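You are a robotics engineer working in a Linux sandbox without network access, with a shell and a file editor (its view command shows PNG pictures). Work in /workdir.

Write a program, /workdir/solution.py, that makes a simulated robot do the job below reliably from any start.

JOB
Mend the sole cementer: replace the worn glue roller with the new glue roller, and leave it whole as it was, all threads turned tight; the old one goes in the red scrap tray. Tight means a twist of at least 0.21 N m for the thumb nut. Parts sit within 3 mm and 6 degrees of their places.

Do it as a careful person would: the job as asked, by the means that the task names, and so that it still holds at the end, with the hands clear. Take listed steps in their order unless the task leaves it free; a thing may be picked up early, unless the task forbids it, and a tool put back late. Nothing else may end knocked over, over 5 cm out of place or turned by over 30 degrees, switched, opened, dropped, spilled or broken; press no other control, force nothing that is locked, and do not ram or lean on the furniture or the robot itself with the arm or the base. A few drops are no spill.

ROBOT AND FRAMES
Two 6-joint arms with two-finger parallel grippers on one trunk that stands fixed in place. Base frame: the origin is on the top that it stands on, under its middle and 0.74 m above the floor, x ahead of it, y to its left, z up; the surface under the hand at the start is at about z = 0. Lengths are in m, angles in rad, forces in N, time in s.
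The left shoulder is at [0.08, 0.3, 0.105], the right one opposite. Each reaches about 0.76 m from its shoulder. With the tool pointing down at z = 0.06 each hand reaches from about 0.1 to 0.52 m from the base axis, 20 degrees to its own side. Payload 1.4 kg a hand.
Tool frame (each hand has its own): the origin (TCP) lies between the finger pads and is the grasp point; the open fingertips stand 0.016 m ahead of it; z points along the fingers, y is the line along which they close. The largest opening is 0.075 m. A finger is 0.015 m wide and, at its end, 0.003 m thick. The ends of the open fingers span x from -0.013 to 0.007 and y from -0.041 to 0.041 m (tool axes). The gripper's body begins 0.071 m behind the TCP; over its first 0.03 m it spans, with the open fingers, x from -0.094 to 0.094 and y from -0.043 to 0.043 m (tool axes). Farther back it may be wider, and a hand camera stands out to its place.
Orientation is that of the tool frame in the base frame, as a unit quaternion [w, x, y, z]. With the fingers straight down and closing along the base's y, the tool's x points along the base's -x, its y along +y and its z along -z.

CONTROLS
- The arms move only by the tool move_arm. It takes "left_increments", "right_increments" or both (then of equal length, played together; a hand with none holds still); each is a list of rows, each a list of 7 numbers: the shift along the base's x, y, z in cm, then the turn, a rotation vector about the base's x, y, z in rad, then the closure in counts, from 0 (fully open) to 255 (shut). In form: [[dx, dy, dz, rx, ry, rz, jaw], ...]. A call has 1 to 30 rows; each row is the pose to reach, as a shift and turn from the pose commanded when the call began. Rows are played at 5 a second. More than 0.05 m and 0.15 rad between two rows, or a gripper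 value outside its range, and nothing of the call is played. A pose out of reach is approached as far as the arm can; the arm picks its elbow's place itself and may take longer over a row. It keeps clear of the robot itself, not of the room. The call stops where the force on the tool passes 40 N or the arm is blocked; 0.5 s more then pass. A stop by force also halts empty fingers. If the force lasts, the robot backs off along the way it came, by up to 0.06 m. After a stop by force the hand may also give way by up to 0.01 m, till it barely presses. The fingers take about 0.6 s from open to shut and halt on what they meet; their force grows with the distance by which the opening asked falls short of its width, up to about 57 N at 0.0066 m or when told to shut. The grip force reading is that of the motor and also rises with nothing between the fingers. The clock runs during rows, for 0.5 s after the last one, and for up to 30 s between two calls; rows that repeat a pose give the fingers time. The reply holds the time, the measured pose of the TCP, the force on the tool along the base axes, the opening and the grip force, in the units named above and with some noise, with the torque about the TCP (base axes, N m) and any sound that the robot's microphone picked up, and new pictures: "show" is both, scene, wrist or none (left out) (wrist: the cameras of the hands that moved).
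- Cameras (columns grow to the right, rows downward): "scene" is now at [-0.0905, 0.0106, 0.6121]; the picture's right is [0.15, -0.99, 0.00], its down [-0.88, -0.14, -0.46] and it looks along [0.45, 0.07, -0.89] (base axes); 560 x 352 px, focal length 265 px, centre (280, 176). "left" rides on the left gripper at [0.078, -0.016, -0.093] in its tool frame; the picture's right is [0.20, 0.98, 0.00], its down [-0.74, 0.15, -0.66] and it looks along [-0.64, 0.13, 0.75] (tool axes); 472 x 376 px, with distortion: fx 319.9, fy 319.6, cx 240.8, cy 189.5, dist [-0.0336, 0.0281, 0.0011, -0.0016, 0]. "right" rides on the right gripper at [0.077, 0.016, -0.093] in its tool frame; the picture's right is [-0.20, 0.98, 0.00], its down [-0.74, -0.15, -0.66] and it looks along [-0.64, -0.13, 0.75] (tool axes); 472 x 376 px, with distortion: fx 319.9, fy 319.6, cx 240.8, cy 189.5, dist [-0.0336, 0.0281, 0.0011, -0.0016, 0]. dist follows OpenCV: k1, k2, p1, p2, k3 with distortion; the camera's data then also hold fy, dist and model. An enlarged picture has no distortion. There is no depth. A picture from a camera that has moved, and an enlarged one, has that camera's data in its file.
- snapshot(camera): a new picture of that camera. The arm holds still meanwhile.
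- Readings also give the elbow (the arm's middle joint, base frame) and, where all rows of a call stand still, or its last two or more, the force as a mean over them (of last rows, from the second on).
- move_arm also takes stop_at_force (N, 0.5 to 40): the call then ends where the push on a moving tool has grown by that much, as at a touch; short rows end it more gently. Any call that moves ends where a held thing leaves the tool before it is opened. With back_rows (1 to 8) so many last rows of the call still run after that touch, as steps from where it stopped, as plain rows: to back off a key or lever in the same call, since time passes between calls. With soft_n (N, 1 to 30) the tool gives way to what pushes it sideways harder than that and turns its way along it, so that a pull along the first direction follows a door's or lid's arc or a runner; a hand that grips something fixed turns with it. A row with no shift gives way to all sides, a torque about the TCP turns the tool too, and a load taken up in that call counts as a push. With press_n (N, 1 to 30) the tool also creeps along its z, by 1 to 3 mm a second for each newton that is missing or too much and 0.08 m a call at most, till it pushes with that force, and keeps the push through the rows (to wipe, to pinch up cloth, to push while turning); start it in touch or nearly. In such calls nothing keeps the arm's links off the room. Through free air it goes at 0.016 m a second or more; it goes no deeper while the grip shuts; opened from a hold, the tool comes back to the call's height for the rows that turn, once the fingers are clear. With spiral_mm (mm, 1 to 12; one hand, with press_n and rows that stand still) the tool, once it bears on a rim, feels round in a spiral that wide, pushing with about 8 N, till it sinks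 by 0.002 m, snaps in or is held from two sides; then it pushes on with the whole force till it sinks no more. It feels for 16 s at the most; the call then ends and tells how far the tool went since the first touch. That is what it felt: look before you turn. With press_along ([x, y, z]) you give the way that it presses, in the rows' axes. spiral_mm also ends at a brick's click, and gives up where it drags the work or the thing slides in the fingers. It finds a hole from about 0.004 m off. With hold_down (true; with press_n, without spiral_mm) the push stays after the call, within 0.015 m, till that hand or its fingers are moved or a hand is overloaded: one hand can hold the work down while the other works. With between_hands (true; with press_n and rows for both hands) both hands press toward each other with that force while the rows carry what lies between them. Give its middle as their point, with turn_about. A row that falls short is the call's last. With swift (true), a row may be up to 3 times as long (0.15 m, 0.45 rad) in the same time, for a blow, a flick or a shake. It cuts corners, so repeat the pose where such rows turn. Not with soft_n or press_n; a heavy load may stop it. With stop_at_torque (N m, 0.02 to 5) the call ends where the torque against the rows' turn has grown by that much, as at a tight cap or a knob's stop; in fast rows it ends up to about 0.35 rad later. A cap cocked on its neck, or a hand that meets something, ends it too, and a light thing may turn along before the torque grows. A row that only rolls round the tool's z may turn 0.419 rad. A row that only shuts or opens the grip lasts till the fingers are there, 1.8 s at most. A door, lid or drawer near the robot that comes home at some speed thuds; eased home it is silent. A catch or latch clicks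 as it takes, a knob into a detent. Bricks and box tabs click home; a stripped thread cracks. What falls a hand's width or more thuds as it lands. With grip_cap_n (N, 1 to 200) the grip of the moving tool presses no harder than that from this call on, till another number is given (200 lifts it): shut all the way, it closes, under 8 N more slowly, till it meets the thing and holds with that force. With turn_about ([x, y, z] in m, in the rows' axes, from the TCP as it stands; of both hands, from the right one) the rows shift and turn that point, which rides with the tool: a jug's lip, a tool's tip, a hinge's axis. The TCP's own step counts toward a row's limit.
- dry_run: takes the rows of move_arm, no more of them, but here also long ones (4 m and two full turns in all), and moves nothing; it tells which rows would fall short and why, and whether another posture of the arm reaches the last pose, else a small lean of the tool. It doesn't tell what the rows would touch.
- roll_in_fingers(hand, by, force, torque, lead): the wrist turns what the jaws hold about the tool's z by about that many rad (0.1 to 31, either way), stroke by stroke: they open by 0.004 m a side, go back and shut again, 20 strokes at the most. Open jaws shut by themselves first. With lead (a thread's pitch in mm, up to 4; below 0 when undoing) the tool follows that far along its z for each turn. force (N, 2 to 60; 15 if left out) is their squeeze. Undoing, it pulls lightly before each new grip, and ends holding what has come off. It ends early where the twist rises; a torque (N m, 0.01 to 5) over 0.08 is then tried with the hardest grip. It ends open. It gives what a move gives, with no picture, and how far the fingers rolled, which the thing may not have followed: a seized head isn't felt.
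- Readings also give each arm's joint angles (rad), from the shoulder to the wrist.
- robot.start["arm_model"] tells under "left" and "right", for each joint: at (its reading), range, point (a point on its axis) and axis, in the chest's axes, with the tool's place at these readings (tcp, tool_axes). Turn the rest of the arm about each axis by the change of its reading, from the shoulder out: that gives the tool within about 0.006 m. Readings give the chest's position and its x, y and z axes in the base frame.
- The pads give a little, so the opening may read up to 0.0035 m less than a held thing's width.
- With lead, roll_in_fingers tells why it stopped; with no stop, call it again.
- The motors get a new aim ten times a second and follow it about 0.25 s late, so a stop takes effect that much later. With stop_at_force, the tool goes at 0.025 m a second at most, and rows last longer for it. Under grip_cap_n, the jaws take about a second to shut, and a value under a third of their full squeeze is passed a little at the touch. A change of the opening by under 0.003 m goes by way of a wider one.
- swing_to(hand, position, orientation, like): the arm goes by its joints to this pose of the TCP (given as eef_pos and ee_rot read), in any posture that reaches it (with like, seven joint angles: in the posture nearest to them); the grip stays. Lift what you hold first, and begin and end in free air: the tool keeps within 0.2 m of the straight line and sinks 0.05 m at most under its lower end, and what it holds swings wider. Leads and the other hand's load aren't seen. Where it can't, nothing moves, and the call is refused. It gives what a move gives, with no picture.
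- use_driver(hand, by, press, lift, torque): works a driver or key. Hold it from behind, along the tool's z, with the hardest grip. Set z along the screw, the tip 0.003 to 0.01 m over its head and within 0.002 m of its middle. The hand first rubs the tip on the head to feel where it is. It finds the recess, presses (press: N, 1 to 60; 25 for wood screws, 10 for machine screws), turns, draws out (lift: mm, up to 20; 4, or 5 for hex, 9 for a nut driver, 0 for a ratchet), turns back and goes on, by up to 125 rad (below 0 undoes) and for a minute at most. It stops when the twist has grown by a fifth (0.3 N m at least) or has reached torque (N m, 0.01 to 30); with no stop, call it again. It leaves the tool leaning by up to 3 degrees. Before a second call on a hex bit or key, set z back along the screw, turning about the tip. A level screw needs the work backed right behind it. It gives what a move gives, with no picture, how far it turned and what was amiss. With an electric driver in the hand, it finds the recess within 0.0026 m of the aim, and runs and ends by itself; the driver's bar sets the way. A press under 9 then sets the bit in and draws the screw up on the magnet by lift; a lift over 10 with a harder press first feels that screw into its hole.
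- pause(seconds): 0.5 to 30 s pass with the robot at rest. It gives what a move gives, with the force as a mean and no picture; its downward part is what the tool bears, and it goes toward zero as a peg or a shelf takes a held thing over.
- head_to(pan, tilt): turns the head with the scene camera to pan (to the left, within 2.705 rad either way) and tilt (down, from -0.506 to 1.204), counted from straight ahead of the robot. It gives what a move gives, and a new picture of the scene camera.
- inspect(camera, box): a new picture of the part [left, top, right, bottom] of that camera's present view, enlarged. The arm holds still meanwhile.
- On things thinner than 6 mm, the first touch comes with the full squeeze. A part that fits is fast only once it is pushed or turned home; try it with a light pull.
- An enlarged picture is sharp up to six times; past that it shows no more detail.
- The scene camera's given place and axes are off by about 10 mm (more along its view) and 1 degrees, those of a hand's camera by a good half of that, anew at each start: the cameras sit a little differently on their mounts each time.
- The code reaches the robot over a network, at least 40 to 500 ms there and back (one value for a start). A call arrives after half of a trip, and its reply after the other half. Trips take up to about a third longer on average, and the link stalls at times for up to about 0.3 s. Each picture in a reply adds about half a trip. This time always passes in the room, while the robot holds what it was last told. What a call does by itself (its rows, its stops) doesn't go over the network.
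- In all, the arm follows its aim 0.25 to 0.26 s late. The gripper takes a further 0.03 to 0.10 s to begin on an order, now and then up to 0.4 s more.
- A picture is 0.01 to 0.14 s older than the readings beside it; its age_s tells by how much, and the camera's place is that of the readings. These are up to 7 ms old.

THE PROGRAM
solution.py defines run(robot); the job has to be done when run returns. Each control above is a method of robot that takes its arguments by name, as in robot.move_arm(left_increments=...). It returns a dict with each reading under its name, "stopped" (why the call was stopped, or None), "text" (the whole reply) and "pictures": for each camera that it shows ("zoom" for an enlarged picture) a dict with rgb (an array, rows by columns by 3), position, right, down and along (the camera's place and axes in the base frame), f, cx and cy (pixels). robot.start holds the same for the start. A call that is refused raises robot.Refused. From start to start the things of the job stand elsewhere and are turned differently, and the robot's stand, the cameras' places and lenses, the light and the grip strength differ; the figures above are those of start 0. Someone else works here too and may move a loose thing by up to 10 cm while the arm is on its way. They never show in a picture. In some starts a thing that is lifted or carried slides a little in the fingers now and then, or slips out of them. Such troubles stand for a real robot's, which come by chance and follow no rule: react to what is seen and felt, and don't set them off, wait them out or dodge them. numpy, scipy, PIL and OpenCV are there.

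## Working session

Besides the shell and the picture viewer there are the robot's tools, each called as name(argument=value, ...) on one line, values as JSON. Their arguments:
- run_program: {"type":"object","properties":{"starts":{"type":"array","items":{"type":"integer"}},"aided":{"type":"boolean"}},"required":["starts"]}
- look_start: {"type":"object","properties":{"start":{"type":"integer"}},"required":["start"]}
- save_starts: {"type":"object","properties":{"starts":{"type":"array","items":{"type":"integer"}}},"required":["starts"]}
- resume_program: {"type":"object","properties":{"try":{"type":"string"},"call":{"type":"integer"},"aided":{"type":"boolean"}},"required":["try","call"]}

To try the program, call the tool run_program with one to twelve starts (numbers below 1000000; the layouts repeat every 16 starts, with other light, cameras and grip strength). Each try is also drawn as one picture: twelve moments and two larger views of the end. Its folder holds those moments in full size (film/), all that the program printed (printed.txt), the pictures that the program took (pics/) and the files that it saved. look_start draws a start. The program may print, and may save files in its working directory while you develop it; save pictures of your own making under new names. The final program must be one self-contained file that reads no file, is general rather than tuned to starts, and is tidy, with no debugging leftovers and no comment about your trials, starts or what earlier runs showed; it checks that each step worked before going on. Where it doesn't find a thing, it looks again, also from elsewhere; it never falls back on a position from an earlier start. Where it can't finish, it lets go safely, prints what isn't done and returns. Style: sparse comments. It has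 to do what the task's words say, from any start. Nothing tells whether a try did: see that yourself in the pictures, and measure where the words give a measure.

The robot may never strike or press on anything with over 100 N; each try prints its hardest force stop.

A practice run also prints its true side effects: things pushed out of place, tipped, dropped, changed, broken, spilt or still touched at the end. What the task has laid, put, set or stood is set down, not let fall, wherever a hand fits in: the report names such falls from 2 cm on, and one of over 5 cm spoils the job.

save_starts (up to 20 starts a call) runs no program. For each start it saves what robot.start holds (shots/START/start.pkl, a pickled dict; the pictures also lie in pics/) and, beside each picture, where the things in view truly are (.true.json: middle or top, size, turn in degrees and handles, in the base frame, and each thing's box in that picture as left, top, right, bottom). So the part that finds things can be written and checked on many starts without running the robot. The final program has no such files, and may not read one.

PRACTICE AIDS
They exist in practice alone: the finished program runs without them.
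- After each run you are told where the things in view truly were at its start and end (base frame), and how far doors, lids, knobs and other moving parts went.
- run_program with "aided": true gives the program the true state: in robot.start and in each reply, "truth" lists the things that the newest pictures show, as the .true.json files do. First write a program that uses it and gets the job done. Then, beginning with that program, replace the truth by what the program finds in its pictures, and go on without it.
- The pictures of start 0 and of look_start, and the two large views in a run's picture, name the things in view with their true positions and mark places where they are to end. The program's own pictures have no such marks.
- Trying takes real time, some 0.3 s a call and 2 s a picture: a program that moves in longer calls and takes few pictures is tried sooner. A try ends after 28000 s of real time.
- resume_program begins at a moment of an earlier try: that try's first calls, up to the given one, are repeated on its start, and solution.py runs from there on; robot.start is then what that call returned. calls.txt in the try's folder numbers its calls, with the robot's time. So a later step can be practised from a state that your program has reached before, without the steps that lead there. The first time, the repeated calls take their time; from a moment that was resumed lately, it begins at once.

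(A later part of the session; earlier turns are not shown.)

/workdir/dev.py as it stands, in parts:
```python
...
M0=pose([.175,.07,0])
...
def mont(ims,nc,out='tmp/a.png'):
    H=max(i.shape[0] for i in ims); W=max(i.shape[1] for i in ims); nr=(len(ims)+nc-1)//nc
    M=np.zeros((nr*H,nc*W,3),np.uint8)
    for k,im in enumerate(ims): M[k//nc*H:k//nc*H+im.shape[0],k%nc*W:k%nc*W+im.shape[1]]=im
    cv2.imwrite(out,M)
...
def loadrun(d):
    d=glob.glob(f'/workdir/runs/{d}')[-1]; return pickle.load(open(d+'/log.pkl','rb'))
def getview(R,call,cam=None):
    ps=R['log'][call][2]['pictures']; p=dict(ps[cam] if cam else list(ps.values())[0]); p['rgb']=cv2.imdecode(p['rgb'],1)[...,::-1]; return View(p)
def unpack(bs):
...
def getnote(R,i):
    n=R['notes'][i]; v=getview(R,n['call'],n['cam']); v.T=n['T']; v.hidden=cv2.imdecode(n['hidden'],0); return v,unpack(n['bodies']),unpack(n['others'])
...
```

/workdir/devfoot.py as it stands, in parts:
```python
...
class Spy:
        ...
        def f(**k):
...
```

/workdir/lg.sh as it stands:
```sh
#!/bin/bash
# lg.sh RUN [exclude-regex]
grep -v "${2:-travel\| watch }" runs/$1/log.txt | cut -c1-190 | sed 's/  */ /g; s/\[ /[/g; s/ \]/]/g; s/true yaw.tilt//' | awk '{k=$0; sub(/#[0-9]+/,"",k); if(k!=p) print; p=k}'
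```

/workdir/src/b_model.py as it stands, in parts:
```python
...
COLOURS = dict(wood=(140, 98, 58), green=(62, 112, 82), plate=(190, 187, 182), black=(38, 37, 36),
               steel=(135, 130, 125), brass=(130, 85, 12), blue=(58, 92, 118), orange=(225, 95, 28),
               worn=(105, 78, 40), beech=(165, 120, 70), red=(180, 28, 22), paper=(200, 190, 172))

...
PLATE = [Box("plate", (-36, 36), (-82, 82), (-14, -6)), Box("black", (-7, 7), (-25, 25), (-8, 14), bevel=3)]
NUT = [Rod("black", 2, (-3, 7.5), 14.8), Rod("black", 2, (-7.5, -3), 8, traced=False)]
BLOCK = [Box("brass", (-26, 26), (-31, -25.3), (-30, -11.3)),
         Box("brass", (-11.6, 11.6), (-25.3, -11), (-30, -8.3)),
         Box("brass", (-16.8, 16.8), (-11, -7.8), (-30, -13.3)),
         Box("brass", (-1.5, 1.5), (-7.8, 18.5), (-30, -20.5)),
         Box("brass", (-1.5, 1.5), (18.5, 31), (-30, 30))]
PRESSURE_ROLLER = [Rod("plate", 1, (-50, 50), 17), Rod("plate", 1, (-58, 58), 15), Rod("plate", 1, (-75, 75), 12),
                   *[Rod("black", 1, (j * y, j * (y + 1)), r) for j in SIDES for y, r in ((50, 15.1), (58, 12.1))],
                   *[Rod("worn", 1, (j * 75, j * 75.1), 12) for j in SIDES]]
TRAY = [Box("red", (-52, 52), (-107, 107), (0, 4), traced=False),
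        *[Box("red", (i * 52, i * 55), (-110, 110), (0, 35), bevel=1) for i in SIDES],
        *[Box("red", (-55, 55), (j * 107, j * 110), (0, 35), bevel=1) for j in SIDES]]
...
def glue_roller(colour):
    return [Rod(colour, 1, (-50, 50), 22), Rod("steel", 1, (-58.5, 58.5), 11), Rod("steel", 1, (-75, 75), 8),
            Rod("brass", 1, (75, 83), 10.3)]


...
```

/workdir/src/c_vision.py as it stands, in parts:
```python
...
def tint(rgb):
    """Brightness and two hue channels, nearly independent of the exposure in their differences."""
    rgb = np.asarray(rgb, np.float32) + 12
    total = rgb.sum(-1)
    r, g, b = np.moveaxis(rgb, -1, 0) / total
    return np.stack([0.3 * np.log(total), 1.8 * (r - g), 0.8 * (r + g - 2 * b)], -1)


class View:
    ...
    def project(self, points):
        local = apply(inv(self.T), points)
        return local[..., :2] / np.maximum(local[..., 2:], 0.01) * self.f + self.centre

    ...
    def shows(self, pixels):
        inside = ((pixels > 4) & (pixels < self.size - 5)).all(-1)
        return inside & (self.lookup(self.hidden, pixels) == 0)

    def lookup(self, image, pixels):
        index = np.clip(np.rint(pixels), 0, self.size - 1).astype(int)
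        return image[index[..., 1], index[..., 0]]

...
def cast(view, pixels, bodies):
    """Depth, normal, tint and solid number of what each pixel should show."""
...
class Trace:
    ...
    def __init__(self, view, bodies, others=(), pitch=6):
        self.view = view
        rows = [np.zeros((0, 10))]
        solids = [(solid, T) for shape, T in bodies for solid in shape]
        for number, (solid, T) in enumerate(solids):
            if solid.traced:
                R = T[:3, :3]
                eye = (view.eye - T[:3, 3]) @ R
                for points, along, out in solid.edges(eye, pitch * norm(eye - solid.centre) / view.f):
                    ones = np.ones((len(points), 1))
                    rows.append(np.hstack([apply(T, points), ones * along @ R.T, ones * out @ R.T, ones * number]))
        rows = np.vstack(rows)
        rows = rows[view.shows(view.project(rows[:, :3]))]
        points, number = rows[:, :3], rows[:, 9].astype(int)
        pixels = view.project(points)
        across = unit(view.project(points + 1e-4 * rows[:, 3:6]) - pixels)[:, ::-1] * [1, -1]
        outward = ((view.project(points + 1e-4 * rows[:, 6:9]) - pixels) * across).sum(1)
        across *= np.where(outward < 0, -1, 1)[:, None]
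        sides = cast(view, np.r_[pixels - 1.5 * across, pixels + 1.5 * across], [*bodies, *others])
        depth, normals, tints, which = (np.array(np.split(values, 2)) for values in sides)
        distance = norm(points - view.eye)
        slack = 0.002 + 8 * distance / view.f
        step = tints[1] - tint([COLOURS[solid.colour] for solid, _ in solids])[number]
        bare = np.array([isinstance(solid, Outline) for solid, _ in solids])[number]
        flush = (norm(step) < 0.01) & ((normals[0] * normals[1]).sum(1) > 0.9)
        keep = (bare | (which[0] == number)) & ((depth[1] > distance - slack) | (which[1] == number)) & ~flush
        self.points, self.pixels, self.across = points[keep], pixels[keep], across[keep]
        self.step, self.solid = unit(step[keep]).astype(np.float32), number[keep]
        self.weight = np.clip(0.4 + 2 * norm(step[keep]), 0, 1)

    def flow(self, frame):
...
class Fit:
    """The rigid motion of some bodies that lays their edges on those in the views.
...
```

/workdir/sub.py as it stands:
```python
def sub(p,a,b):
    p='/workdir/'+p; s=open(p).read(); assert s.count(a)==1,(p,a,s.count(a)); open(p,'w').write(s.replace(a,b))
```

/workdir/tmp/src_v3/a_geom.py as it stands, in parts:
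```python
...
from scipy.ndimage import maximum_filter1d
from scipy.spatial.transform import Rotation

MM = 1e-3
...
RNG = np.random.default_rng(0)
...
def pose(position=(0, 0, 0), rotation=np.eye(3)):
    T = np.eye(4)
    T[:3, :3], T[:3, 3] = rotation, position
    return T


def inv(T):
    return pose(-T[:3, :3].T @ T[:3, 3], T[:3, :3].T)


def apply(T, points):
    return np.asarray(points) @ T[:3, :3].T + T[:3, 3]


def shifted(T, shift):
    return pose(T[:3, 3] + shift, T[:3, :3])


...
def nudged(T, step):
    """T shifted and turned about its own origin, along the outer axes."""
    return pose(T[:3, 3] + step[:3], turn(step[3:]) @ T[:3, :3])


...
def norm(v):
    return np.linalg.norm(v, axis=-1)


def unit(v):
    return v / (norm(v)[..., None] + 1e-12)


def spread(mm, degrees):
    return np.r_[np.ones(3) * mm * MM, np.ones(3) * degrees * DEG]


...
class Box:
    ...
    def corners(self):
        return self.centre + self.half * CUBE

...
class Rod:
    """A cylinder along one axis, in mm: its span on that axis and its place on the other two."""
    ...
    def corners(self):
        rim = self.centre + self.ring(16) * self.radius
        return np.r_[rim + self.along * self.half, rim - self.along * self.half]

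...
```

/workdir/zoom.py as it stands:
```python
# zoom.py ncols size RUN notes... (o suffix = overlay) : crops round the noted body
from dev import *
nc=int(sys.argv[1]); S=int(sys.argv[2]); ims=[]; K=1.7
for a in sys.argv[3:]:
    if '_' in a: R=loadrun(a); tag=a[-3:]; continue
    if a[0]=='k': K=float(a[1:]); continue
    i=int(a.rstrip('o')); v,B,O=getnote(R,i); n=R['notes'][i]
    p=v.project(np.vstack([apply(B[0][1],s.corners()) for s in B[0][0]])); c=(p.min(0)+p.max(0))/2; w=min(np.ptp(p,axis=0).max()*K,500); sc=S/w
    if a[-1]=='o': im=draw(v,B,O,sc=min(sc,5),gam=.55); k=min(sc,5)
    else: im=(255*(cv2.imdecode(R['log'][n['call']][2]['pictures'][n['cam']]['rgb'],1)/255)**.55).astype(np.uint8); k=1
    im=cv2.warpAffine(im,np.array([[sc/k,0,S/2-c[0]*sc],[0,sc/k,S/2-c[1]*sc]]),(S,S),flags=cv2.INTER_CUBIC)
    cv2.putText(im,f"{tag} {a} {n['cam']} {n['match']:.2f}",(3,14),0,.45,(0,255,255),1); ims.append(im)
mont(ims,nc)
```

View /workdir/tmp/a.png

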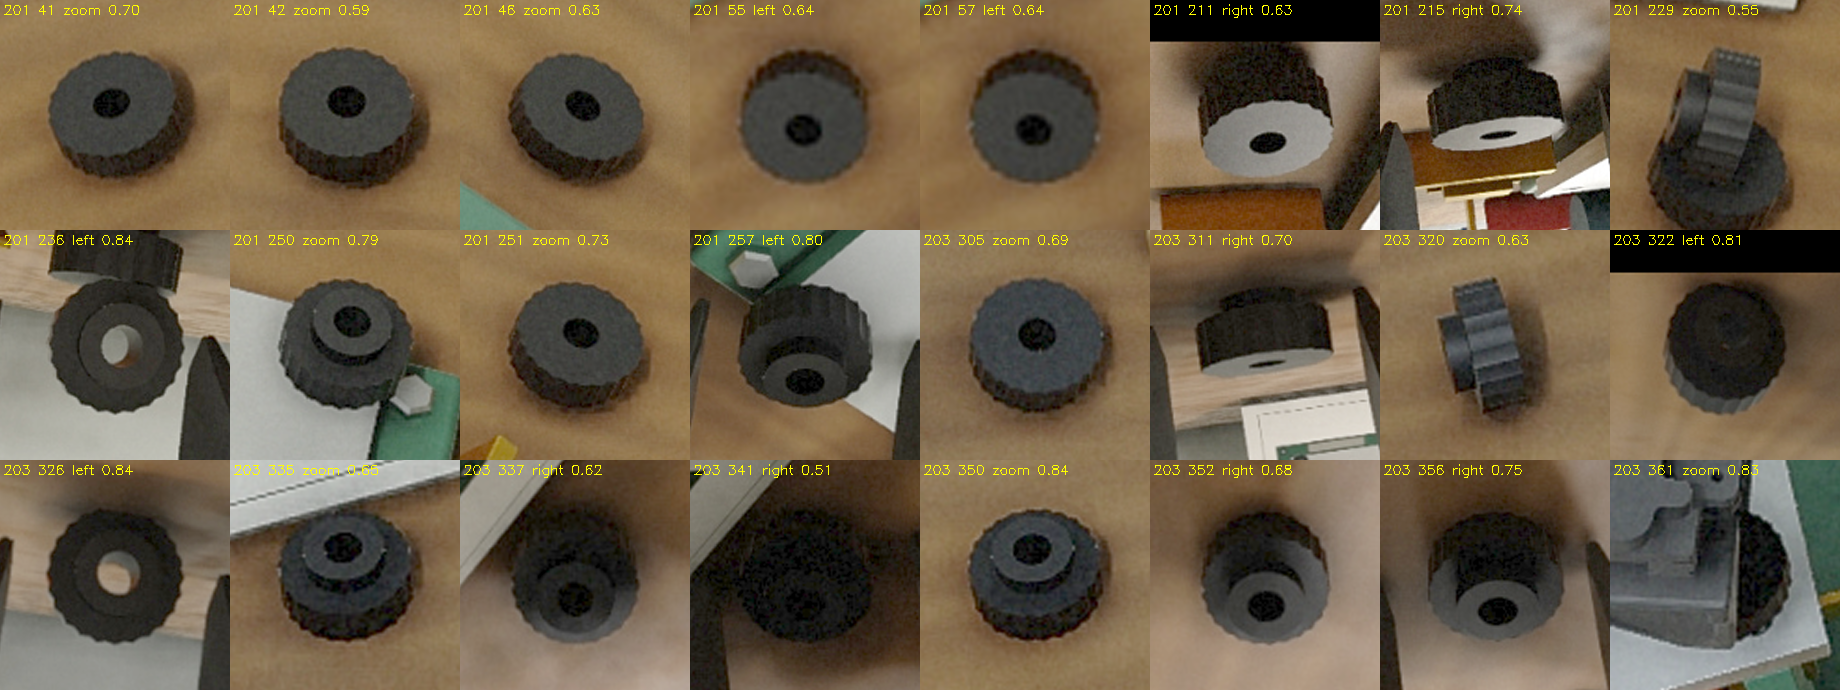

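```bash
cd /workdir && f(){ ./lg.sh 018_start$1 | grep -A$3 "$2" | grep "$4\|TROUBLE\|plan \|room \|-----" | grep -v "odd=[2-9]\|find.* 0\.[0-3]" | cut -c1-140 | head -$5; echo; }; f 206 "DROP 6" 400 worn 14; f 207 "DROP 1[0-9]" 300 "nut\|plate" 24; f 210 "DROP 0" 60 nut 8;  f 209 "round 14" 150 "check bridge\|check press\|check new" 30
```

```text
[392] DROP 6 worn glue roller from [322. 272. 99.8] width 0.0
[392] TROUBLE the worn glue roller slipped out of the fingers
[410] #139 find worn glue roller odd=0.6 0.48 [385.8 273. 20.3 -0. -0. -28.4]
[411] #140 find worn glue roller odd=0.6 0.48 [384.4 272.2 21.3 -0.1 -0.3 152.]
[413] #141 find worn glue roller odd=0.9 0.49 [384.4 270.9 20.2 -0.1 0. -28.4]
[414] #142 find worn glue roller odd=1.3 0.41 [359.9 375.2 59.9 16.5 9. 36.7]
[418] #144 find worn glue roller odd=0.9 0.50 [383.4 271.2 22.2 -0.1 -0.7 152.2]
[419] #145 find worn glue roller odd=1.2 0.40 [187.1 332.4 83.5 36.2 51.6 119.7]
[420] #146 find worn glue roller odd=1.2 0.41 [175.9 333.8 93.5 -43.7 38.4 -78.7]
[424] #147 find worn glue roller odd=1.7 0.44 [133.8 22.4 83.6 58.3 37.3 69.3]
[429] #151 find worn glue roller odd=0.4 0.48 [382.8 275.2 22.8 -0.6 -1.7 152.2]
[429] #152 find worn glue roller odd=1.0 0.51 [384.2 274.6 20.2 0.6 -0.1 -28.2]
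[429] #153 find worn glue roller odd=1.2 0.46 [382.9 275.2 22.6 -0.4 -1.5 152.1]
[432] #156 find worn glue roller odd=0.6 0.45 [384.1 272.2 21.7 -0.3 -1.2 152.]

[663] DROP 11 bridge plate from [208.3 54.5 160.9] width 0.0
[663] TROUBLE the bridge plate slipped out of the fingers
[668] #298 measure thumb nut n=18 0.41 [3.3 -5. 0. 0. -0. 0.]
[668] check thumb nut at [353.5 21.9 7.5] rot [0. -0. -0.] err [-3.5 4.9 -0.5]  -87.0 0
[669] #299 measure thumb nut n=32 0.75 [0. 0. -0. -0. 0. -0.]
[669] check thumb nut at [348.5 -77.8 7.5] rot [-0. 0. -0.2] err [0.5 0.2 -0.5]  -69.0 0
[672] #300 recall bridge plate 0.16 [170. 52.5 141.4 -0.5 -1.6 -0.4]
[673] #301 find bridge plate odd=0.6 0.62 [329.4 66.2 27.9 -1.7 -1.3 -48.]
[677] #302 recall bridge plate 0.16 [176.2 52.8 140.8 2.9 -8.6 0.7]
[682] #304 recall bridge plate 0.18 [175.4 55.2 136.1 10.8 -0.2 1.3]
[683] #305 find bridge plate odd=0.5 0.56 [329. 65.4 28.2 -1.6 -0.8 -48.1]
[688] #308 recall bridge plate 0.03 [166.5 68.1 136. -0. 1.2 -0.1]
[688] #309 find bridge plate odd=0.6 0.61 [278.5 85.3 83.7 62.1 24.6 37.]
[691] #312 recall bridge plate 0.02 [166.5 68.1 136. -0. 1.1 -0.1]
[691] #313 find bridge plate odd=0.6 0.59 [280. 93.4 94.4 62.9 23. 39.6]
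[694] #316 recall bridge plate 0.06 [165.6 68.1 136. -0. 0.9 0.2]
[694] #317 find bridge plate odd=0.6 0.61 [279.5 93.3 94.4 62.9 22.6 40.1]
[697] #320 recall bridge plate 0.19 [155.4 73.6 132.1 10.4 1.5 6.8]
[697] #321 find bridge plate odd=0.6 0.61 [261.9 76.8 94.5 62.7 23.9 38.]
[700] #323 recall bridge plate 0.35 [165.5 68.6 137. -1.3 0.6 0.6]
[700] #324 find bridge plate odd=1.0 0.66 [326.9 67.3 30.3 0.7 0.9 -47.4]
[703] #326 recall bridge plate 0.19 [166.8 68.7 135.5 1.8 2. 1.2]
[703] #327 find bridge plate odd=1.1 0.51 [112.7 141.1 186.2 35.6 42.8 65.1]
[706] #330 recall bridge plate 0.21 [174.1 76.4 132.8 6.5 -6.2 1.7]

[104] DROP 0 thumb nut from [249.9 -11.3 144.1] width 0.0
[104] TROUBLE the thumb nut slipped out of the fingers
[133] #31 find thumb nut odd=0.6 0.48 [255.6 -0.1 15.6 -179.3 -0. -2.5]
[136] #34 find thumb nut odd=0.6 0.47 [255.4 0. 15.5 -178.9 -0. -0.9]
[139] #37 find thumb nut odd=0.6 0.44 [245.6 -8.6 27.4 -24.5 -58. 122.]
[142] #40 find thumb nut odd=0.2 0.46 [220.5 69.1 140.9 -0.4 83.2 -159.4]
[145] #42 find thumb nut odd=0.7 0.46 [248.5 -6.1 20.5 -0.7 2.4 0.]
[148] #44 find thumb nut odd=1.3 0.46 [147.2 173.9 131.9 -0.4 85.8 -158.2]

[541] check new glue roller at [262.4 -32.8 38.2] rot [16. -1.5 0.2] err [-87.6 84.2 16.2]  -172.0 127
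[544] check pressure roller at [178.8 -166.5 17.] rot [-0.1 -0. -0.2] err [-0.2 -0.5 -0.]  -90.0 10
[545] check bridge plate at [435.5 -174.5 32.8] rot [7.9 21.1 4.] err [4.5 -1.5 -5.2]  -88.0 23
[551] check new glue roller at [350.2 -118.2 22.] rot [0. 0. -82.2] err [0.2 -1.2 0.]  -172.0 127
[551] ----- park new glue roller
[551] plan right cost -0.81 282 44 62 [17.5 -23.3 -95.7]
[553] check new glue roller at [349.1 -118.5 20.3] rot [-10.1 -12.9 -81.6] err [-0.9 -1.5 -1.7]  -172.0 127
[555] check new glue roller at [349.8 -118.2 21.] rot [-10.9 -12.2 -81.5] err [-0.2 -1.2 -1.]  -172.0 127
[557] check new glue roller at [349.6 -119.2 20.8] rot [-10.7 -12.3 -81.7] err [-0.4 -2.2 -1.2]  -172.0 127
[567] check new glue roller at [346.3 -120.9 74.1] rot [-15. -9.3 -81.4] err [-0.7 -0.9 0.1]  -173.0 130
[567] room 30 -41.07523258028154 20.133600254109417
[570] check new glue roller at [98.2 -143.2 37.5] rot [0.3 -0.7 30.4] err [0.2 0.8 0.5]  -60.0 145
[577] check new glue roller at [107.2 -137.7 23.1] rot [-0.3 0.1 30.1] err [-0.8 1.3 1.1]  -60.0 165
[584] check new glue roller at [107.9 -139.7 22.] rot [-0. 0.1 30.2] err [-0.1 -0.7 0.]  -60.0 165
[589] check pressure roller at [178.5 -166.6 17.] rot [-0.1 -0. -0.2] err [-0.5 -0.6 -0.]  -90.0 10
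[590] check bridge plate at [435.5 -174.5 32.8] rot [7.9 21.1 4.] err [10.5 8.5 18.8]  -87.0 0
[597] check bridge plate at [428.2 -185.5 14.] rot [0. -0. 2.8] err [3.2 -2.5 0.]  -87.0 0
[597] ----- park bridge plate
[597] plan right cost -0.92 252 14 32 [0. 0. -100.]
[599] check bridge plate at [423.6 -183.8 11.1] rot [-0.7 0.4 2.5] err [-1.4 -0.8 -2.9]  -87.0 0
[601] check bridge plate at [423.6 -184.2 11.6] rot [-0.7 0.5 2.5] err [-1.4 -1.2 -2.4]  -87.0 0
[603] check bridge plate at [423.3 -183.6 11.1] rot [-0.6 0.5 2.6] err [-1.7 -0.6 -2.9]  -87.0 0
[610] check bridge plate at [421. -184.2 18.9] rot [-1. 1.5 2.6] err [-2. -0.2 -2.1]  -87.0 1
[610] room 0 150.9461355412173 -237.556795320023
[612] check bridge plate at [423.7 -171.2 19.9] rot [-0.5 0.6 -0.] err [-1.3 -0.2 -2.1]  -90.0 0
[619] check bridge plate at [425.7 -171.2 11.6] rot [-0.8 0.5 -0.] err [-1.3 -2.2 -2.4]  -90.0 0
[625] check new glue roller at [107.7 -139.7 22.] rot [-0.1 0.1 30.2] err [-0.3 -0.7 -0.]  -60.0 165
[630] check pressure roller at [178.3 -166.8 17.] rot [-0.1 -0. -0.2] err [-0.7 -0.8 -0.]  -90.0 10
[631] check bridge plate at [427.9 -170.5 14.] rot [-0.1 0.1 -0.1] err [0.9 -1.5 0.]  -90.0 0
[634] ----- park pressure roller
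```

```bash
cd /workdir && python3 - <<'EOF'
from dev import *
ims=[]
def last(d,after=None,wide=False):
    R=loadrun(d); I=[i for i,(n,k,r) in enumerate(R['log']) if n=='head_to' and (after is None or i>after)]
    i=I[0] if after else I[-1]; im=cv2.imdecode(R['log'][i][2]['pictures']['scene']['rgb'],1); im=(255*(im/255)**.75).astype(np.uint8); im=cv2.resize(im[20:332,100:460],None,fx=1.7,fy=1.7,interpolation=cv2.INTER_CUBIC); cv2.putText(im,d+' %d'%i,(3,14),0,.5,(0,255,255),1); ims.append(im)
last('018_start204'); last('018_start205'); last('018_start206',400); last('018_start207',668); last('018_start209'); last('018_start210',104)
mont(ims,3)
EOF
```

```text
(no output)
```

View /workdir/tmp/a.png

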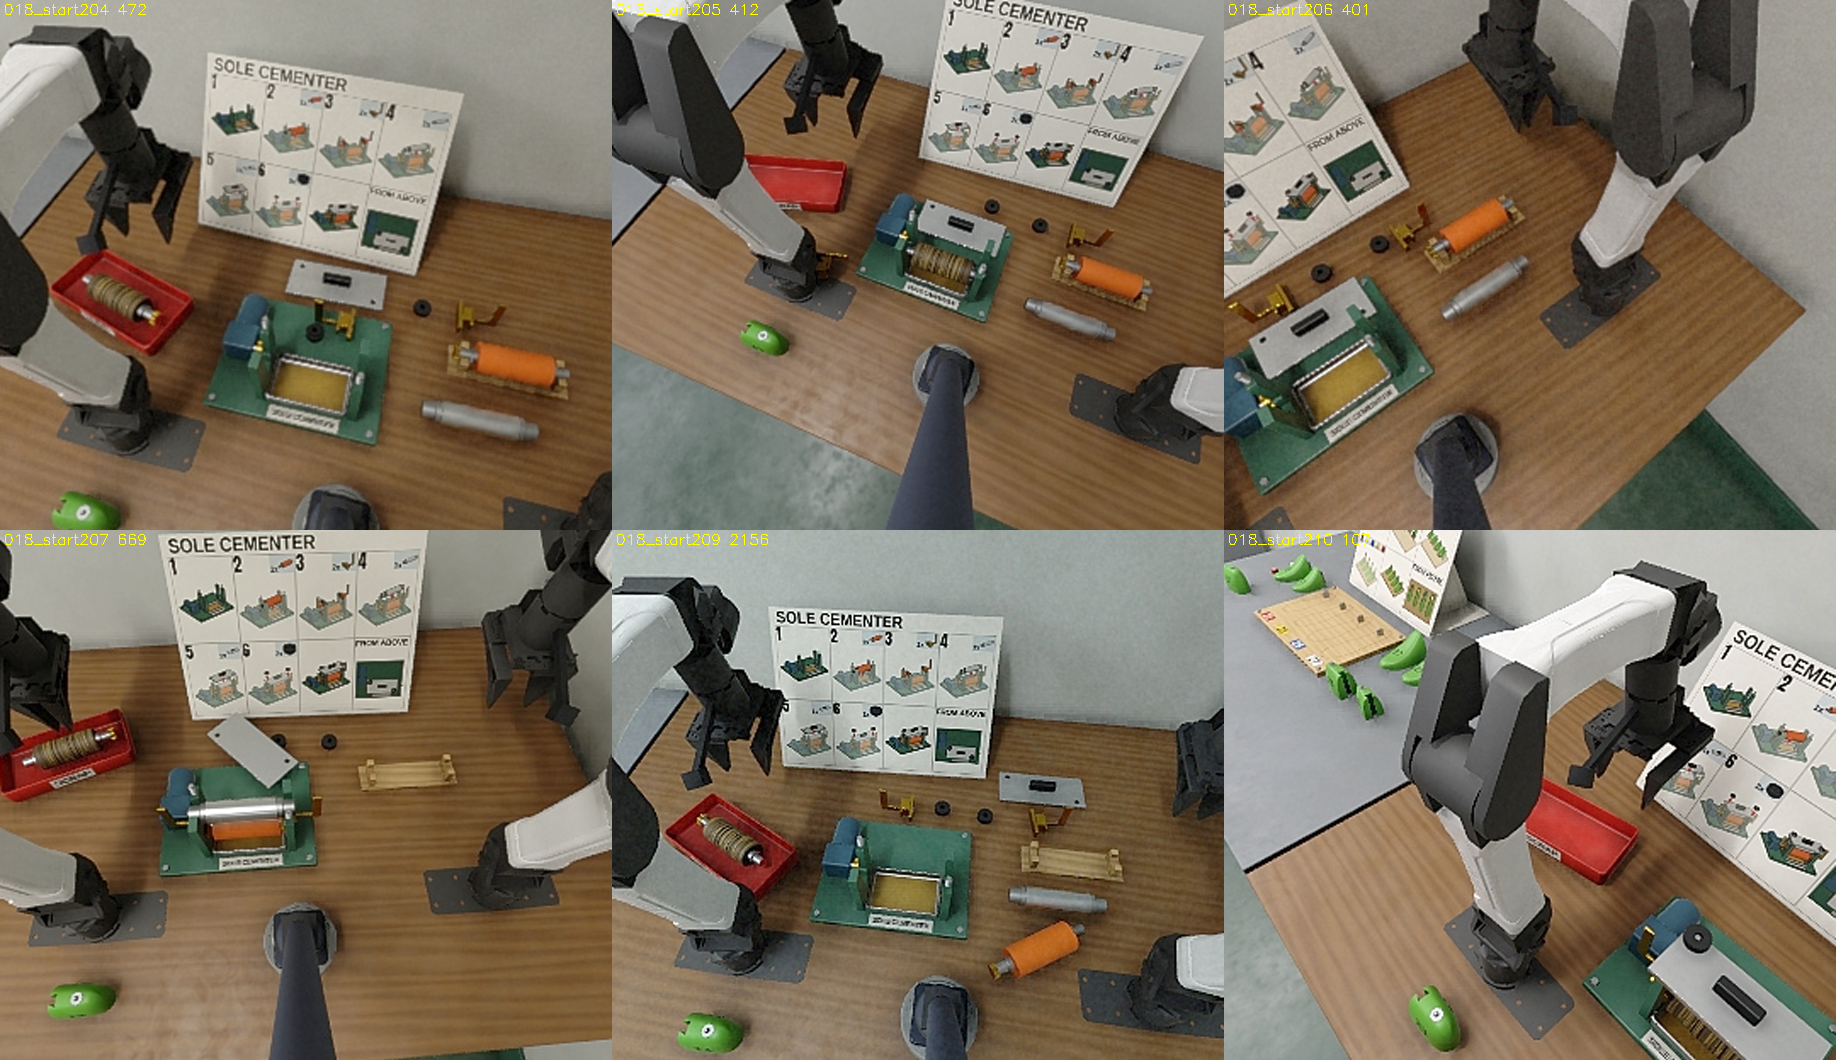

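```bash
cd /workdir && python3 - <<'EOF'
# list of find notes with their distance from truth
from dev import *
import re
from collections import defaultdict
for d in sorted(glob.glob('runs/018*')):
    R=loadrun(d[5:]); out=defaultdict(list)
    for i,n in enumerate(R['notes']):
        if n['kind'] in('find','recall'):
            name=n['name'].split(' odd')[0]
            if name in('scrap tray','cradle','leaflet','sole cementer'): continue
            T=M0@inv(n['others'][0][1])@n['bodies'][0][1]
            ts=[norm(T[:3,3]-t['centre']) for t in R['log'][n['call']][2].get('truth',[]) if t['name']==name and 'centre' in t]
            out[name].append((i,n['cam'][0],n['match'],min(ts+[.999])/MM))
    for k,v in out.items():
        good=[x for x in v if x[3]<15]; bad=sorted([x for x in v if x[3]>=15],key=lambda x:-x[2])
        print(d[-3:],k[:8],len(v),'good',' '.join('%d%s:%.2f/%.0f'%x for x in good[:6]),'| bad',' '.join('%d%s:%.2f/%.0f'%x for x in bad[:3]))
EOF
```

```text
200 gap bloc 1 good 88z:0.73/2 | bad 
200 new glue 1 good 162z:0.78/5 | bad 
200 bridge p 1 good 275z:0.81/2 | bad 
201 thumb nu 26 good 42z:0.59/3 46z:0.63/3 49z:0.63/3 53l:0.64/1 55l:0.64/3 57l:0.64/3 | bad 47z:0.59/268 50z:0.55/210 45z:0.55/328
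201 gap bloc 13 good 135z:0.54/3 138z:0.62/3 141z:0.52/2 149r:0.72/2 | bad 136z:0.63/177 139z:0.59/188 144l:0.47/48
201 worn glu 19 good 163z:0.67/4 166z:0.54/5 167z:0.59/5 168z:0.63/4 173z:0.67/4 177l:0.68/8 | bad 172z:0.52/21 169z:0.49/143 179l:0.36/136
202 gap bloc 17 good 195z:0.82/3 228z:0.69/1 265z:0.74/1 280z:0.75/1 | bad 219z:0.58/15 224z:0.51/67 223z:0.47/42
202 pressure 1 good 339z:0.78/4 | bad 
203 gap bloc 3 good 99z:0.84/1 203z:0.70/2 | bad 98z:0.53/28
203 thumb nu 4 good 305z:0.69/2 509z:0.70/4 | bad 304z:0.04/153 508z:0.00/102
204 thumb nu 28 good 59l:0.53/4 70l:0.64/6 | bad 46z:0.59/211 44z:0.58/174 42z:0.56/164
205 gap bloc 35 good  | bad 93z:0.63/82 96z:0.60/82 102l:0.58/122
206 gap bloc 1 good 125z:0.69/3 | bad 
206 worn glu 383 good 139z:0.48/3 140z:0.48/4 141z:0.49/5 143z:0.52/4 144z:0.50/5 150l:0.53/2 | bad 565l:0.68/310 467l:0.64/310 255l:0.64/310
207 pressure 32 good 77z:0.67/0 84z:0.67/3 86r:0.65/4 89r:0.67/5 92r:0.67/1 99r:0.66/5 | bad 101r:0.50/418 87r:0.45/686 102r:0.43/300
207 bridge p 133 good 384z:0.62/15 549z:0.61/15 620z:0.61/14 | bad 494l:0.85/235 577l:0.84/235 647l:0.81/235
207 thumb nu 160 good 332z:0.37/1 333z:0.47/10 336z:0.35/1 337z:0.45/11 340z:0.37/1 341z:0.50/10 | bad 659z:0.63/237 439l:0.62/197 343z:0.58/278
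208 bridge p 1 good 60z:0.81/1 | bad 
208 pressure 1 good 217z:0.68/2 | bad 
209 bridge p 3 good 53z:0.78/1 243z:0.32/14 244z:0.76/5 | bad 
209 worn glu 2 good 116z:0.69/5 | bad 115z:0.49/195
209 new glue 3 good 198z:0.81/5 221z:0.78/4 | bad 220z:0.00/108
210 thumb nu 264 good 31r:0.48/10 34r:0.47/9 37r:0.44/9 42r:0.46/1 51l:0.25/4 52l:0.55/2 | bad 86z:0.70/183 27z:0.67/151 77z:0.66/153
211 pressure 2 good 75z:0.68/2 | bad 74z:0.47/25
211 new glue 1 good 185z:0.78/4 | bad 
211 gap bloc 9 good 258z:0.56/3 264z:0.84/2 | bad 260z:0.53/135 261z:0.39/155 259z:0.27/120
```

```bash
cd /workdir && python3 zoom.py 6 310 k2.5 018_start210 86o 27o 42o 52o 018_start204 46o 59o k1.5 018_start201 136o 138o 163o 018_start205 93o 96o 102o 018_start206 139o 150o 565o 018_start207 494o 301o 309o
```

```text
(no output)
```

View /workdir/tmp/a.png

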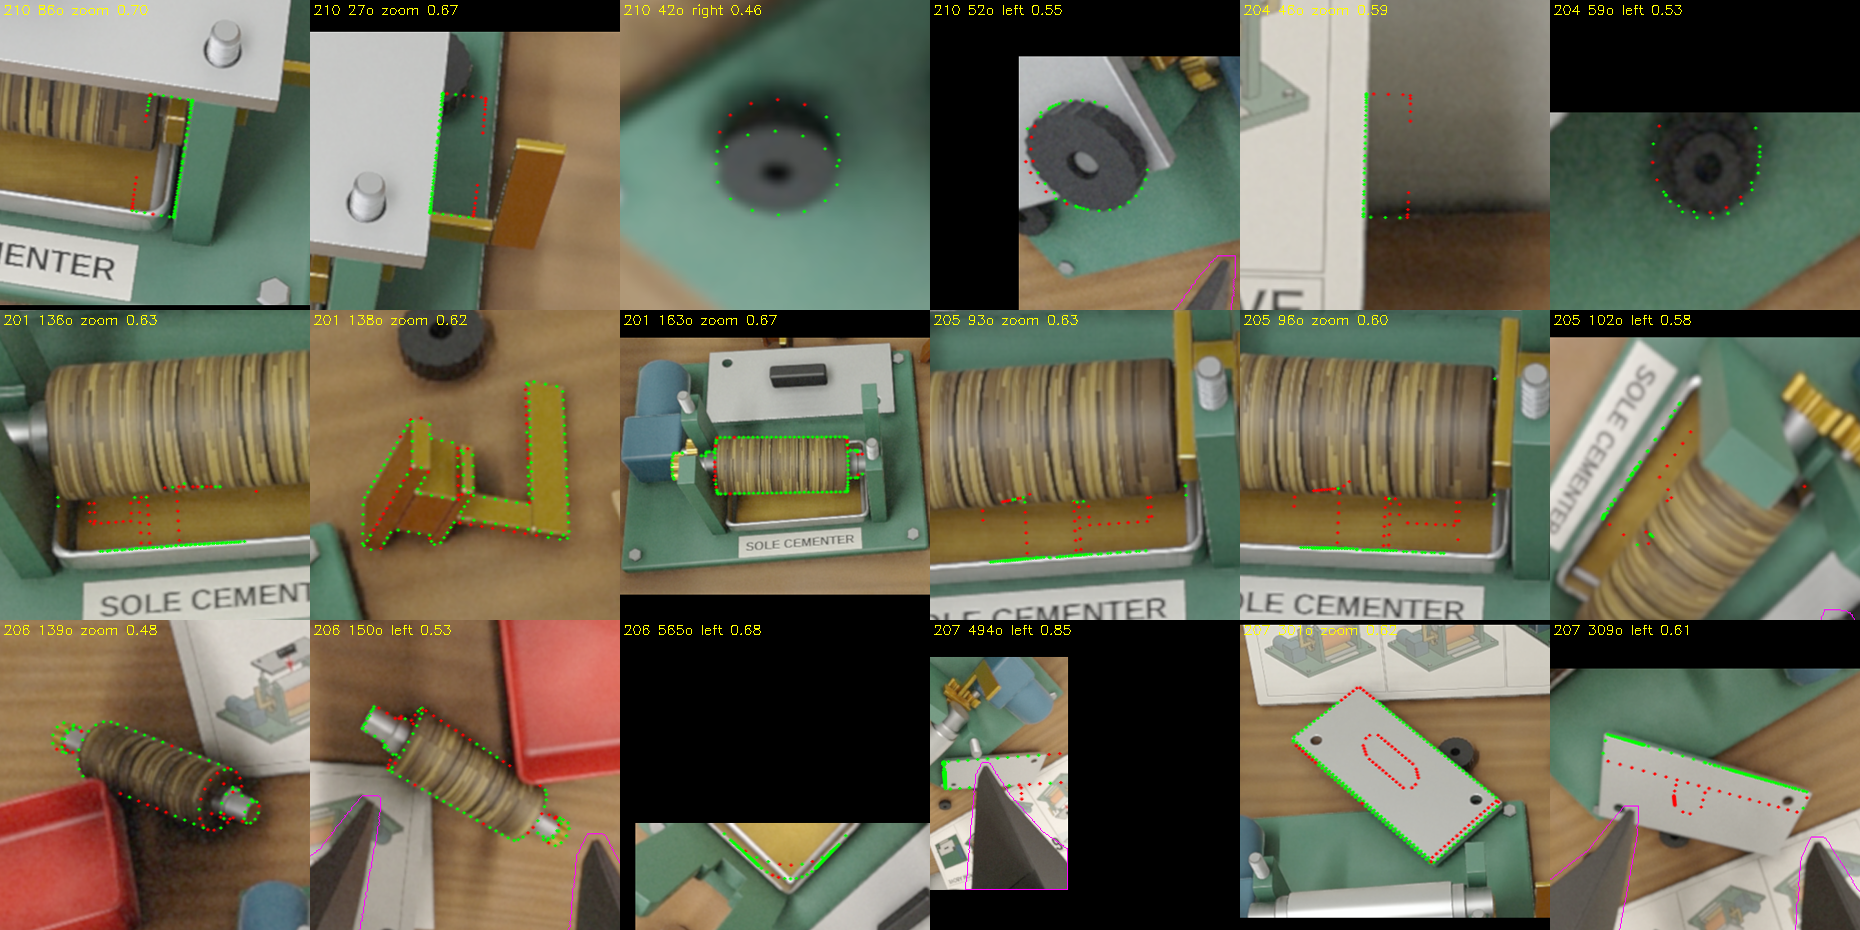

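```bash
cd /workdir && cat > t21.py <<'EOF'
# match at the true pose and at a wrong place, per part and camera
from dev import *
from collections import defaultdict
import os
if not os.path.exists('tmp/ds1.pkl'):
    D=defaultdict(list)
    for d in sorted(glob.glob('runs/01[78]*')):
        R=loadrun(d[5:]); G=defaultdict(list)
        for i,n in enumerate(R['notes']):
            name=n['name'].split(' n=')[0]; cam='head' if n['cam']=='zoom' else 'hand'
            if n['kind']=='measure':
                T=M0@inv(n['others'][0][1])@n['bodies'][0][1]
                ts=[norm(T[:3,3]-t['centre']) for t in R['log'][n['call']][2].get('truth',[]) if t['name']==name and 'centre' in t]
                if ts and min(ts)<(.025 if 'tray' in name else .009) and not('nut' in name and d[-3:] in('201','203','119')): G[name,cam].append(n)
            if n['kind']=='sight': G['sight',cam].append(n)
        for k,v in G.items():
            for j in RNG.permutation(len(v))[:2]: n=v[j]; D[k].append(dict(log={n['call']:(0,0,dict(pictures=R['log'][n['call']][2]['pictures']))},notes=[n]))
    pickle.dump(dict(D),open('tmp/ds1.pkl','wb'))
D=pickle.load(open('tmp/ds1.pkl','rb'))
SH={'thumb nut':NUT,'gap block':BLOCK,'bridge plate':PLATE,'pressure roller':PRESSURE_ROLLER,'new glue roller':glue_roller('orange'),'worn glue roller':glue_roller('worn'),'scrap tray':TRAY}
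def job(k):
    a=[]
    for R in D[k]:
        v,B,O=getnote(R,0)
        if k[0] in SH: B=[(SH[k[0]],B[0][1])]
        T=B[0][1]; f=Fit([v],B,pose(T[:3,3]),spread(2,2),O)
        if f.expected<12: continue
        s=np.r_[unit(RNG.normal(size=2))*.05,0]; g=Fit([v],[(x,shifted(t,s)) for x,t in B],pose(T[:3,3]+s),spread([7,7,3],[3,3,9]),O)
        a.append([f.match,f.count,norm(f.step[:3])/MM,g.match if g.expected>12 else 0])
    a=np.array(a); return '%-17s %s n=%d true p0/10/50 %s count %.0f step %.1f | false p50/90/100 %s'%(*k,len(a),np.percentile(a[:,0],[0,10,50]),np.median(a[:,1]),np.median(a[:,2]),np.percentile(a[:,3],[50,90,100]))
from multiprocessing import Pool
cv2.setNumThreads(1)
print('\n'.join(Pool(2).map(job,[k for k in sorted(D) if len(sys.argv)<2 or sys.argv[1] in k[0]],1)))
EOF
export OMP_NUM_THREADS=1 OPENBLAS_NUM_THREADS=1; time python3 t21.py
python3 - <<'EOF'
from sub import sub
sub('src/c_vision.py','''        self.weight = np.clip(0.4 + 2 * norm(step[keep]), 0, 1)
''','''        crowd = np.maximum(1 - cdist(self.pixels, self.pixels) / pitch, 0).sum(1)
        self.weight = np.clip(0.4 + 2 * norm(step[keep]), 0, 1) / crowd
''')
sub('src/a_geom.py','from scipy.spatial.transform','from scipy.spatial.distance import cdist\nfrom scipy.spatial.transform')
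sub('src/b_model.py','''NUT = [Rod("black", 2, (-3, 7.5), 14.8), Rod("black", 2, (-7.5, -3), 8, traced=False)]''','''NUT = [Rod("black", 2, (-2.5, 7.5), 14.8), Rod("black", 2, (-7.5, -2.5), 9), Rod("hole", 2, (-7.6, 7.6), 4.3)]''')
sub('src/b_model.py','paper=(200, 190, 172))','paper=(200, 190, 172), hole=(6, 6, 6))')
EOF
python3 t21.py
```

```text
bridge plate      hand n=40 true p0/10/50 [0.92 0.94 0.94] count 95 step 0.1 | false p50/90/100 [0.33 0.68 0.85]
bridge plate      head n=40 true p0/10/50 [0.68 0.72 0.75] count 119 step 0.6 | false p50/90/100 [0.33 0.6  0.76]
gap block         hand n=40 true p0/10/50 [0.63 0.67 0.72] count 58 step 0.3 | false p50/90/100 [0.26 0.36 0.45]
gap block         head n=40 true p0/10/50 [0.67 0.69 0.75] count 107 step 0.4 | false p50/90/100 [0.24 0.36 0.41]
new glue roller   hand n=30 true p0/10/50 [0.69 0.75 0.81] count 95 step 0.1 | false p50/90/100 [0.37 0.52 0.66]
new glue roller   head n=40 true p0/10/50 [0.6  0.73 0.8 ] count 135 step 0.2 | false p50/90/100 [0.29 0.41 0.43]
pressure roller   hand n=40 true p0/10/50 [0.47 0.54 0.69] count 113 step 0.3 | false p50/90/100 [0.23 0.39 0.58]
pressure roller   head n=40 true p0/10/50 [0.6  0.63 0.68] count 145 step 0.1 | false p50/90/100 [0.26 0.45 0.52]
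scrap tray        hand n=16 true p0/10/50 [0.72 0.81 0.88] count 74 step 0.3 | false p50/90/100 [0.83 0.89 0.91]
scrap tray        head n=40 true p0/10/50 [0.52 0.63 0.72] count 60 step 0.7 | false p50/90/100 [0.47 0.64 0.82]
sight             hand n=38 true p0/10/50 [0.33 0.56 0.72] count 126 step 0.1 | false p50/90/100 [0.27 0.4  0.65]
thumb nut         hand n=34 true p0/10/50 [0.65 0.69 0.77] count 26 step 0.1 | false p50/90/100 [0.1  0.31 0.57]
thumb nut         head n=27 true p0/10/50 [0.45 0.67 0.71] count 33 step 0.1 | false p50/90/100 [0.08 0.24 0.41]
worn glue roller  hand n=30 true p0/10/50 [0.62 0.66 0.7 ] count 88 step 0.2 | false p50/90/100 [0.27 0.45 0.56]
worn glue roller  head n=34 true p0/10/50 [0.56 0.72 0.82] count 110 step 0.4 | false p50/90/100 [0.34 0.46 0.59]
bridge plate      hand n=40 true p0/10/50 [0.91 0.93 0.94] count 74 step 0.1 | false p50/90/100 [0.36 0.69 0.82]
bridge plate      head n=40 true p0/10/50 [0.66 0.7  0.73] count 106 step 0.4 | false p50/90/100 [0.35 0.54 0.71]
gap block         hand n=40 true p0/10/50 [0.64 0.67 0.72] count 37 step 0.2 | false p50/90/100 [0.22 0.33 0.42]
gap block         head n=40 true p0/10/50 [0.69 0.7  0.76] count 63 step 0.2 | false p50/90/100 [0.18 0.3  0.81]
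new glue roller   hand n=30 true p0/10/50 [0.67 0.71 0.78] count 75 step 0.1 | false p50/90/100 [0.28 0.52 0.65]
new glue roller   head n=40 true p0/10/50 [0.64 0.74 0.81] count 98 step 0.2 | false p50/90/100 [0.3  0.41 0.44]
pressure roller   hand n=40 true p0/10/50 [0.48 0.54 0.67] count 80 step 0.3 | false p50/90/100 [0.23 0.39 0.49]
pressure roller   head n=40 true p0/10/50 [0.61 0.67 0.74] count 90 step 0.2 | false p50/90/100 [0.27 0.35 0.4 ]
scrap tray        hand n=16 true p0/10/50 [0.74 0.81 0.88] count 55 step 0.2 | false p50/90/100 [0.84 0.87 0.9 ]
scrap tray        head n=40 true p0/10/50 [0.53 0.62 0.71] count 52 step 0.6 | false p50/90/100 [0.45 0.64 0.75]
sight             hand n=38 true p0/10/50 [0.48 0.56 0.74] count 75 step 0.2 | false p50/90/100 [0.24 0.5  0.69]
thumb nut         hand n=34 true p0/10/50 [0.63 0.71 0.76] count 30 step 0.5 | false p50/90/100 [0.09 0.23 0.26]
thumb nut         head n=27 true p0/10/50 [0.26 0.7  0.74] count 32 step 0.1 | false p50/90/100 [0.06 0.15 0.77]
worn glue roller  hand n=30 true p0/10/50 [0.55 0.63 0.69] count 67 step 0.2 | false p50/90/100 [0.36 0.47 0.76]
worn glue roller  head n=34 true p0/10/50 [0.57 0.71 0.81] count 82 step 0.3 | false p50/90/100 [0.37 0.48 0.56]
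real	1m31.453s
user	2m52.138s
sys	0m0.783s
```

```bash
cd /workdir && cat > t22.py <<'EOF'
# build true/false posed samples
from dev import *
D=pickle.load(open('tmp/ds1.pkl','rb'))
SH={'thumb nut':NUT,'gap block':BLOCK,'bridge plate':PLATE,'pressure roller':PRESSURE_ROLLER,'new glue roller':glue_roller('orange'),'worn glue roller':glue_roller('worn'),'scrap tray':TRAY}
def job(k):
    out=[]
    for R in D[k]:
        v,B,O=getnote(R,0); S=SH[k[0]]; T=B[0][1]; T=Fit([v],[(S,T)],pose(T[:3,3]),spread(2,2),O).motion@T; out.append((k,R,T,'true'))
        for _ in range(2):
            U=nudged(T,np.r_[unit(RNG.normal(size=2))*RNG.uniform(.025,.09),0,0,0,RNG.normal(0,.1)])
            U=Fit([v],[(S,U)],pose(U[:3,3]),spread([10,10,3],[3,3,9]),O).motion@U
            if norm(v.project(U[:3,3])-v.project(T[:3,3]))/v.f*norm(T[:3,3]-v.eye)>.012: out.append((k,R,U,'false'))
    return out
from multiprocessing import Pool
cv2.setNumThreads(1)
A=sum(Pool(2).map(job,[k for k in sorted(D) if k[0] in SH],1),[])
for d in sorted(glob.glob('runs/018*')):
    R=loadrun(d[5:]); G={}
    for i,n in enumerate(R['notes']):
        name=n['name'].split(' odd')[0]
        if n['kind'] in('find','recall') and name in SH and name!='scrap tray':
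            T=M0@inv(n['others'][0][1])@n['bodies'][0][1]
            e=min([norm(T[:3,3]-t['centre']) for t in R['log'][n['call']][2].get('truth',[]) if t['name']==name and 'centre' in t]+[1])
            if e<.007 or e>.03: G.setdefault((name,'head' if n['cam']=='zoom' else 'hand',e<.007),[]).append(n)
    for k,v in G.items():
        for n in sorted(v,key=lambda n:-n['match'])[:3 if k[2] else 6]:
            T=n['bodies'][0][1]
            if k[2] and k[0]=='thumb nut' and T[2,2]<-.9: T=pose(T[:3,3]-Z*.005)
            A.append((k[:2],dict(log={n['call']:(0,0,dict(pictures=R['log'][n['call']][2]['pictures']))},notes=[n]),T,'found' if k[2] else 'fake'))
pickle.dump(A,open('tmp/ds2.pkl','wb')); print(len(A))
EOF
export OMP_NUM_THREADS=1 OPENBLAS_NUM_THREADS=1; time python3 t22.py
cat > t23.py <<'EOF'
# observed tints per colour on true poses
from dev import *
from collections import defaultdict
A=pickle.load(open('tmp/ds2.pkl','rb'))
SH={'thumb nut':NUT,'gap block':BLOCK,'bridge plate':PLATE,'pressure roller':PRESSURE_ROLLER,'new glue roller':glue_roller('orange'),'worn glue roller':glue_roller('worn'),'scrap tray':TRAY}
C=defaultdict(list)
for k,R,T,lab in A:
    if lab!='true': continue
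    v,B,O=getnote(R,0); S=SH[k[0]]; p=v.project(np.vstack([apply(T,s.corners()) for s in S])); px=RNG.uniform(np.maximum(p.min(0)-20,0),np.minimum(p.max(0)+20,v.size),(500,2)); px=px[v.shows(px)]
    d,n,t,w=cast(v,px,[(S,T),*O]); sol=[s for sh,_ in [(S,T),*O] for s in sh]; o=v.lookup(v.tint,px)
    for ww,oo in zip(w,o): C[(k[0][:6] if 0<=ww<len(S) else '')+':'+(sol[ww].colour if ww>=0 else 'wood'),k[1]].append(oo)
for k in sorted(C):
    if len(C[k])>300 and (k[0][0]!=':' or k[0] in(':wood',':green',':beech')): a=np.array(C[k]); print('%-14s %s'%k,tint(COLOURS[k[0].split(':')[1]]),np.median(a,0),(np.percentile(a,84,0)-np.percentile(a,16,0))/2)
EOF
python3 t23.py
```

```text
1407
:beech         hand [1.79 0.21 0.3 ] [1.63 0.21 0.29] [0.16 0.08 0.07]
:beech         head [1.79 0.21 0.3 ] [1.63 0.21 0.32] [0.13 0.07 0.05]
:green         hand [ 1.7  -0.31  0.03] [ 1.5  -0.24  0.05] [0.15 0.12 0.05]
:green         head [ 1.7  -0.31  0.03] [ 1.51 -0.25  0.03] [0.12 0.11 0.05]
:wood          hand [1.74 0.23 0.29] [1.64 0.22 0.27] [0.13 0.07 0.08]
:wood          head [1.74 0.23 0.29] [1.61 0.25 0.32] [0.06 0.04 0.04]
bridge:black   hand [1.5  0.01 0.02] [ 1.31 -0.    0.  ] [0.1  0.02 0.04]
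bridge:black   head [1.5  0.01 0.02] [ 1.41 -0.    0.  ] [0.17 0.02 0.03]
bridge:plate   hand [1.92 0.01 0.02] [ 1.8  -0.01  0.01] [0.05 0.02 0.03]
bridge:plate   head [1.92 0.01 0.02] [ 1.83 -0.    0.01] [0.04 0.02 0.02]
gap bl:brass   hand [1.67 0.31 0.58] [1.5  0.41 0.49] [0.13 0.19 0.08]
gap bl:brass   head [1.67 0.31 0.58] [1.54 0.26 0.5 ] [0.13 0.19 0.1 ]
new gl:orange  hand [1.79 0.61 0.55] [1.6  0.61 0.5 ] [0.11 0.13 0.08]
new gl:orange  head [1.79 0.61 0.55] [1.72 0.59 0.56] [0.05 0.06 0.04]
new gl:steel   hand [1.82 0.02 0.03] [1.65 0.07 0.09] [0.16 0.23 0.17]
new gl:steel   head [1.82 0.02 0.03] [1.69 0.03 0.05] [0.11 0.09 0.1 ]
pressu:plate   hand [1.92 0.01 0.02] [1.77 0.   0.02] [0.14 0.03 0.04]
pressu:plate   head [1.92 0.01 0.02] [1.76 0.01 0.03] [0.11 0.07 0.09]
pressu:worn    hand [1.67 0.19 0.32] [1.5  0.27 0.32] [0.07 0.05 0.04]
scrap :red     hand [1.68 1.03 0.49] [1.52 0.84 0.4 ] [0.12 0.25 0.1 ]
scrap :red     head [1.68 1.03 0.49] [1.61 0.86 0.42] [0.11 0.16 0.07]
thumb :black   hand [1.5  0.01 0.02] [1.27 0.   0.03] [0.1  0.05 0.05]
thumb :black   head [1.5  0.01 0.02] [1.38 0.01 0.03] [0.1  0.07 0.06]
thumb :hole    hand [1.2 0.  0. ] [1.13 0.   0.  ] [0.06 0.   0.01]
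worn g:brass   hand [1.67 0.31 0.58] [1.59 0.26 0.55] [0.09 0.1  0.12]
worn g:steel   hand [1.82 0.02 0.03] [1.65 0.02 0.05] [0.15 0.05 0.07]
worn g:steel   head [1.82 0.02 0.03] [1.71 0.02 0.03] [0.19 0.14 0.09]
worn g:worn    hand [1.67 0.19 0.32] [1.48 0.15 0.23] [0.15 0.06 0.07]
worn g:worn    head [1.67 0.19 0.32] [1.63 0.13 0.23] [0.16 0.06 0.06]
real	2m5.978s
user	3m53.805s
sys	0m3.362s
```

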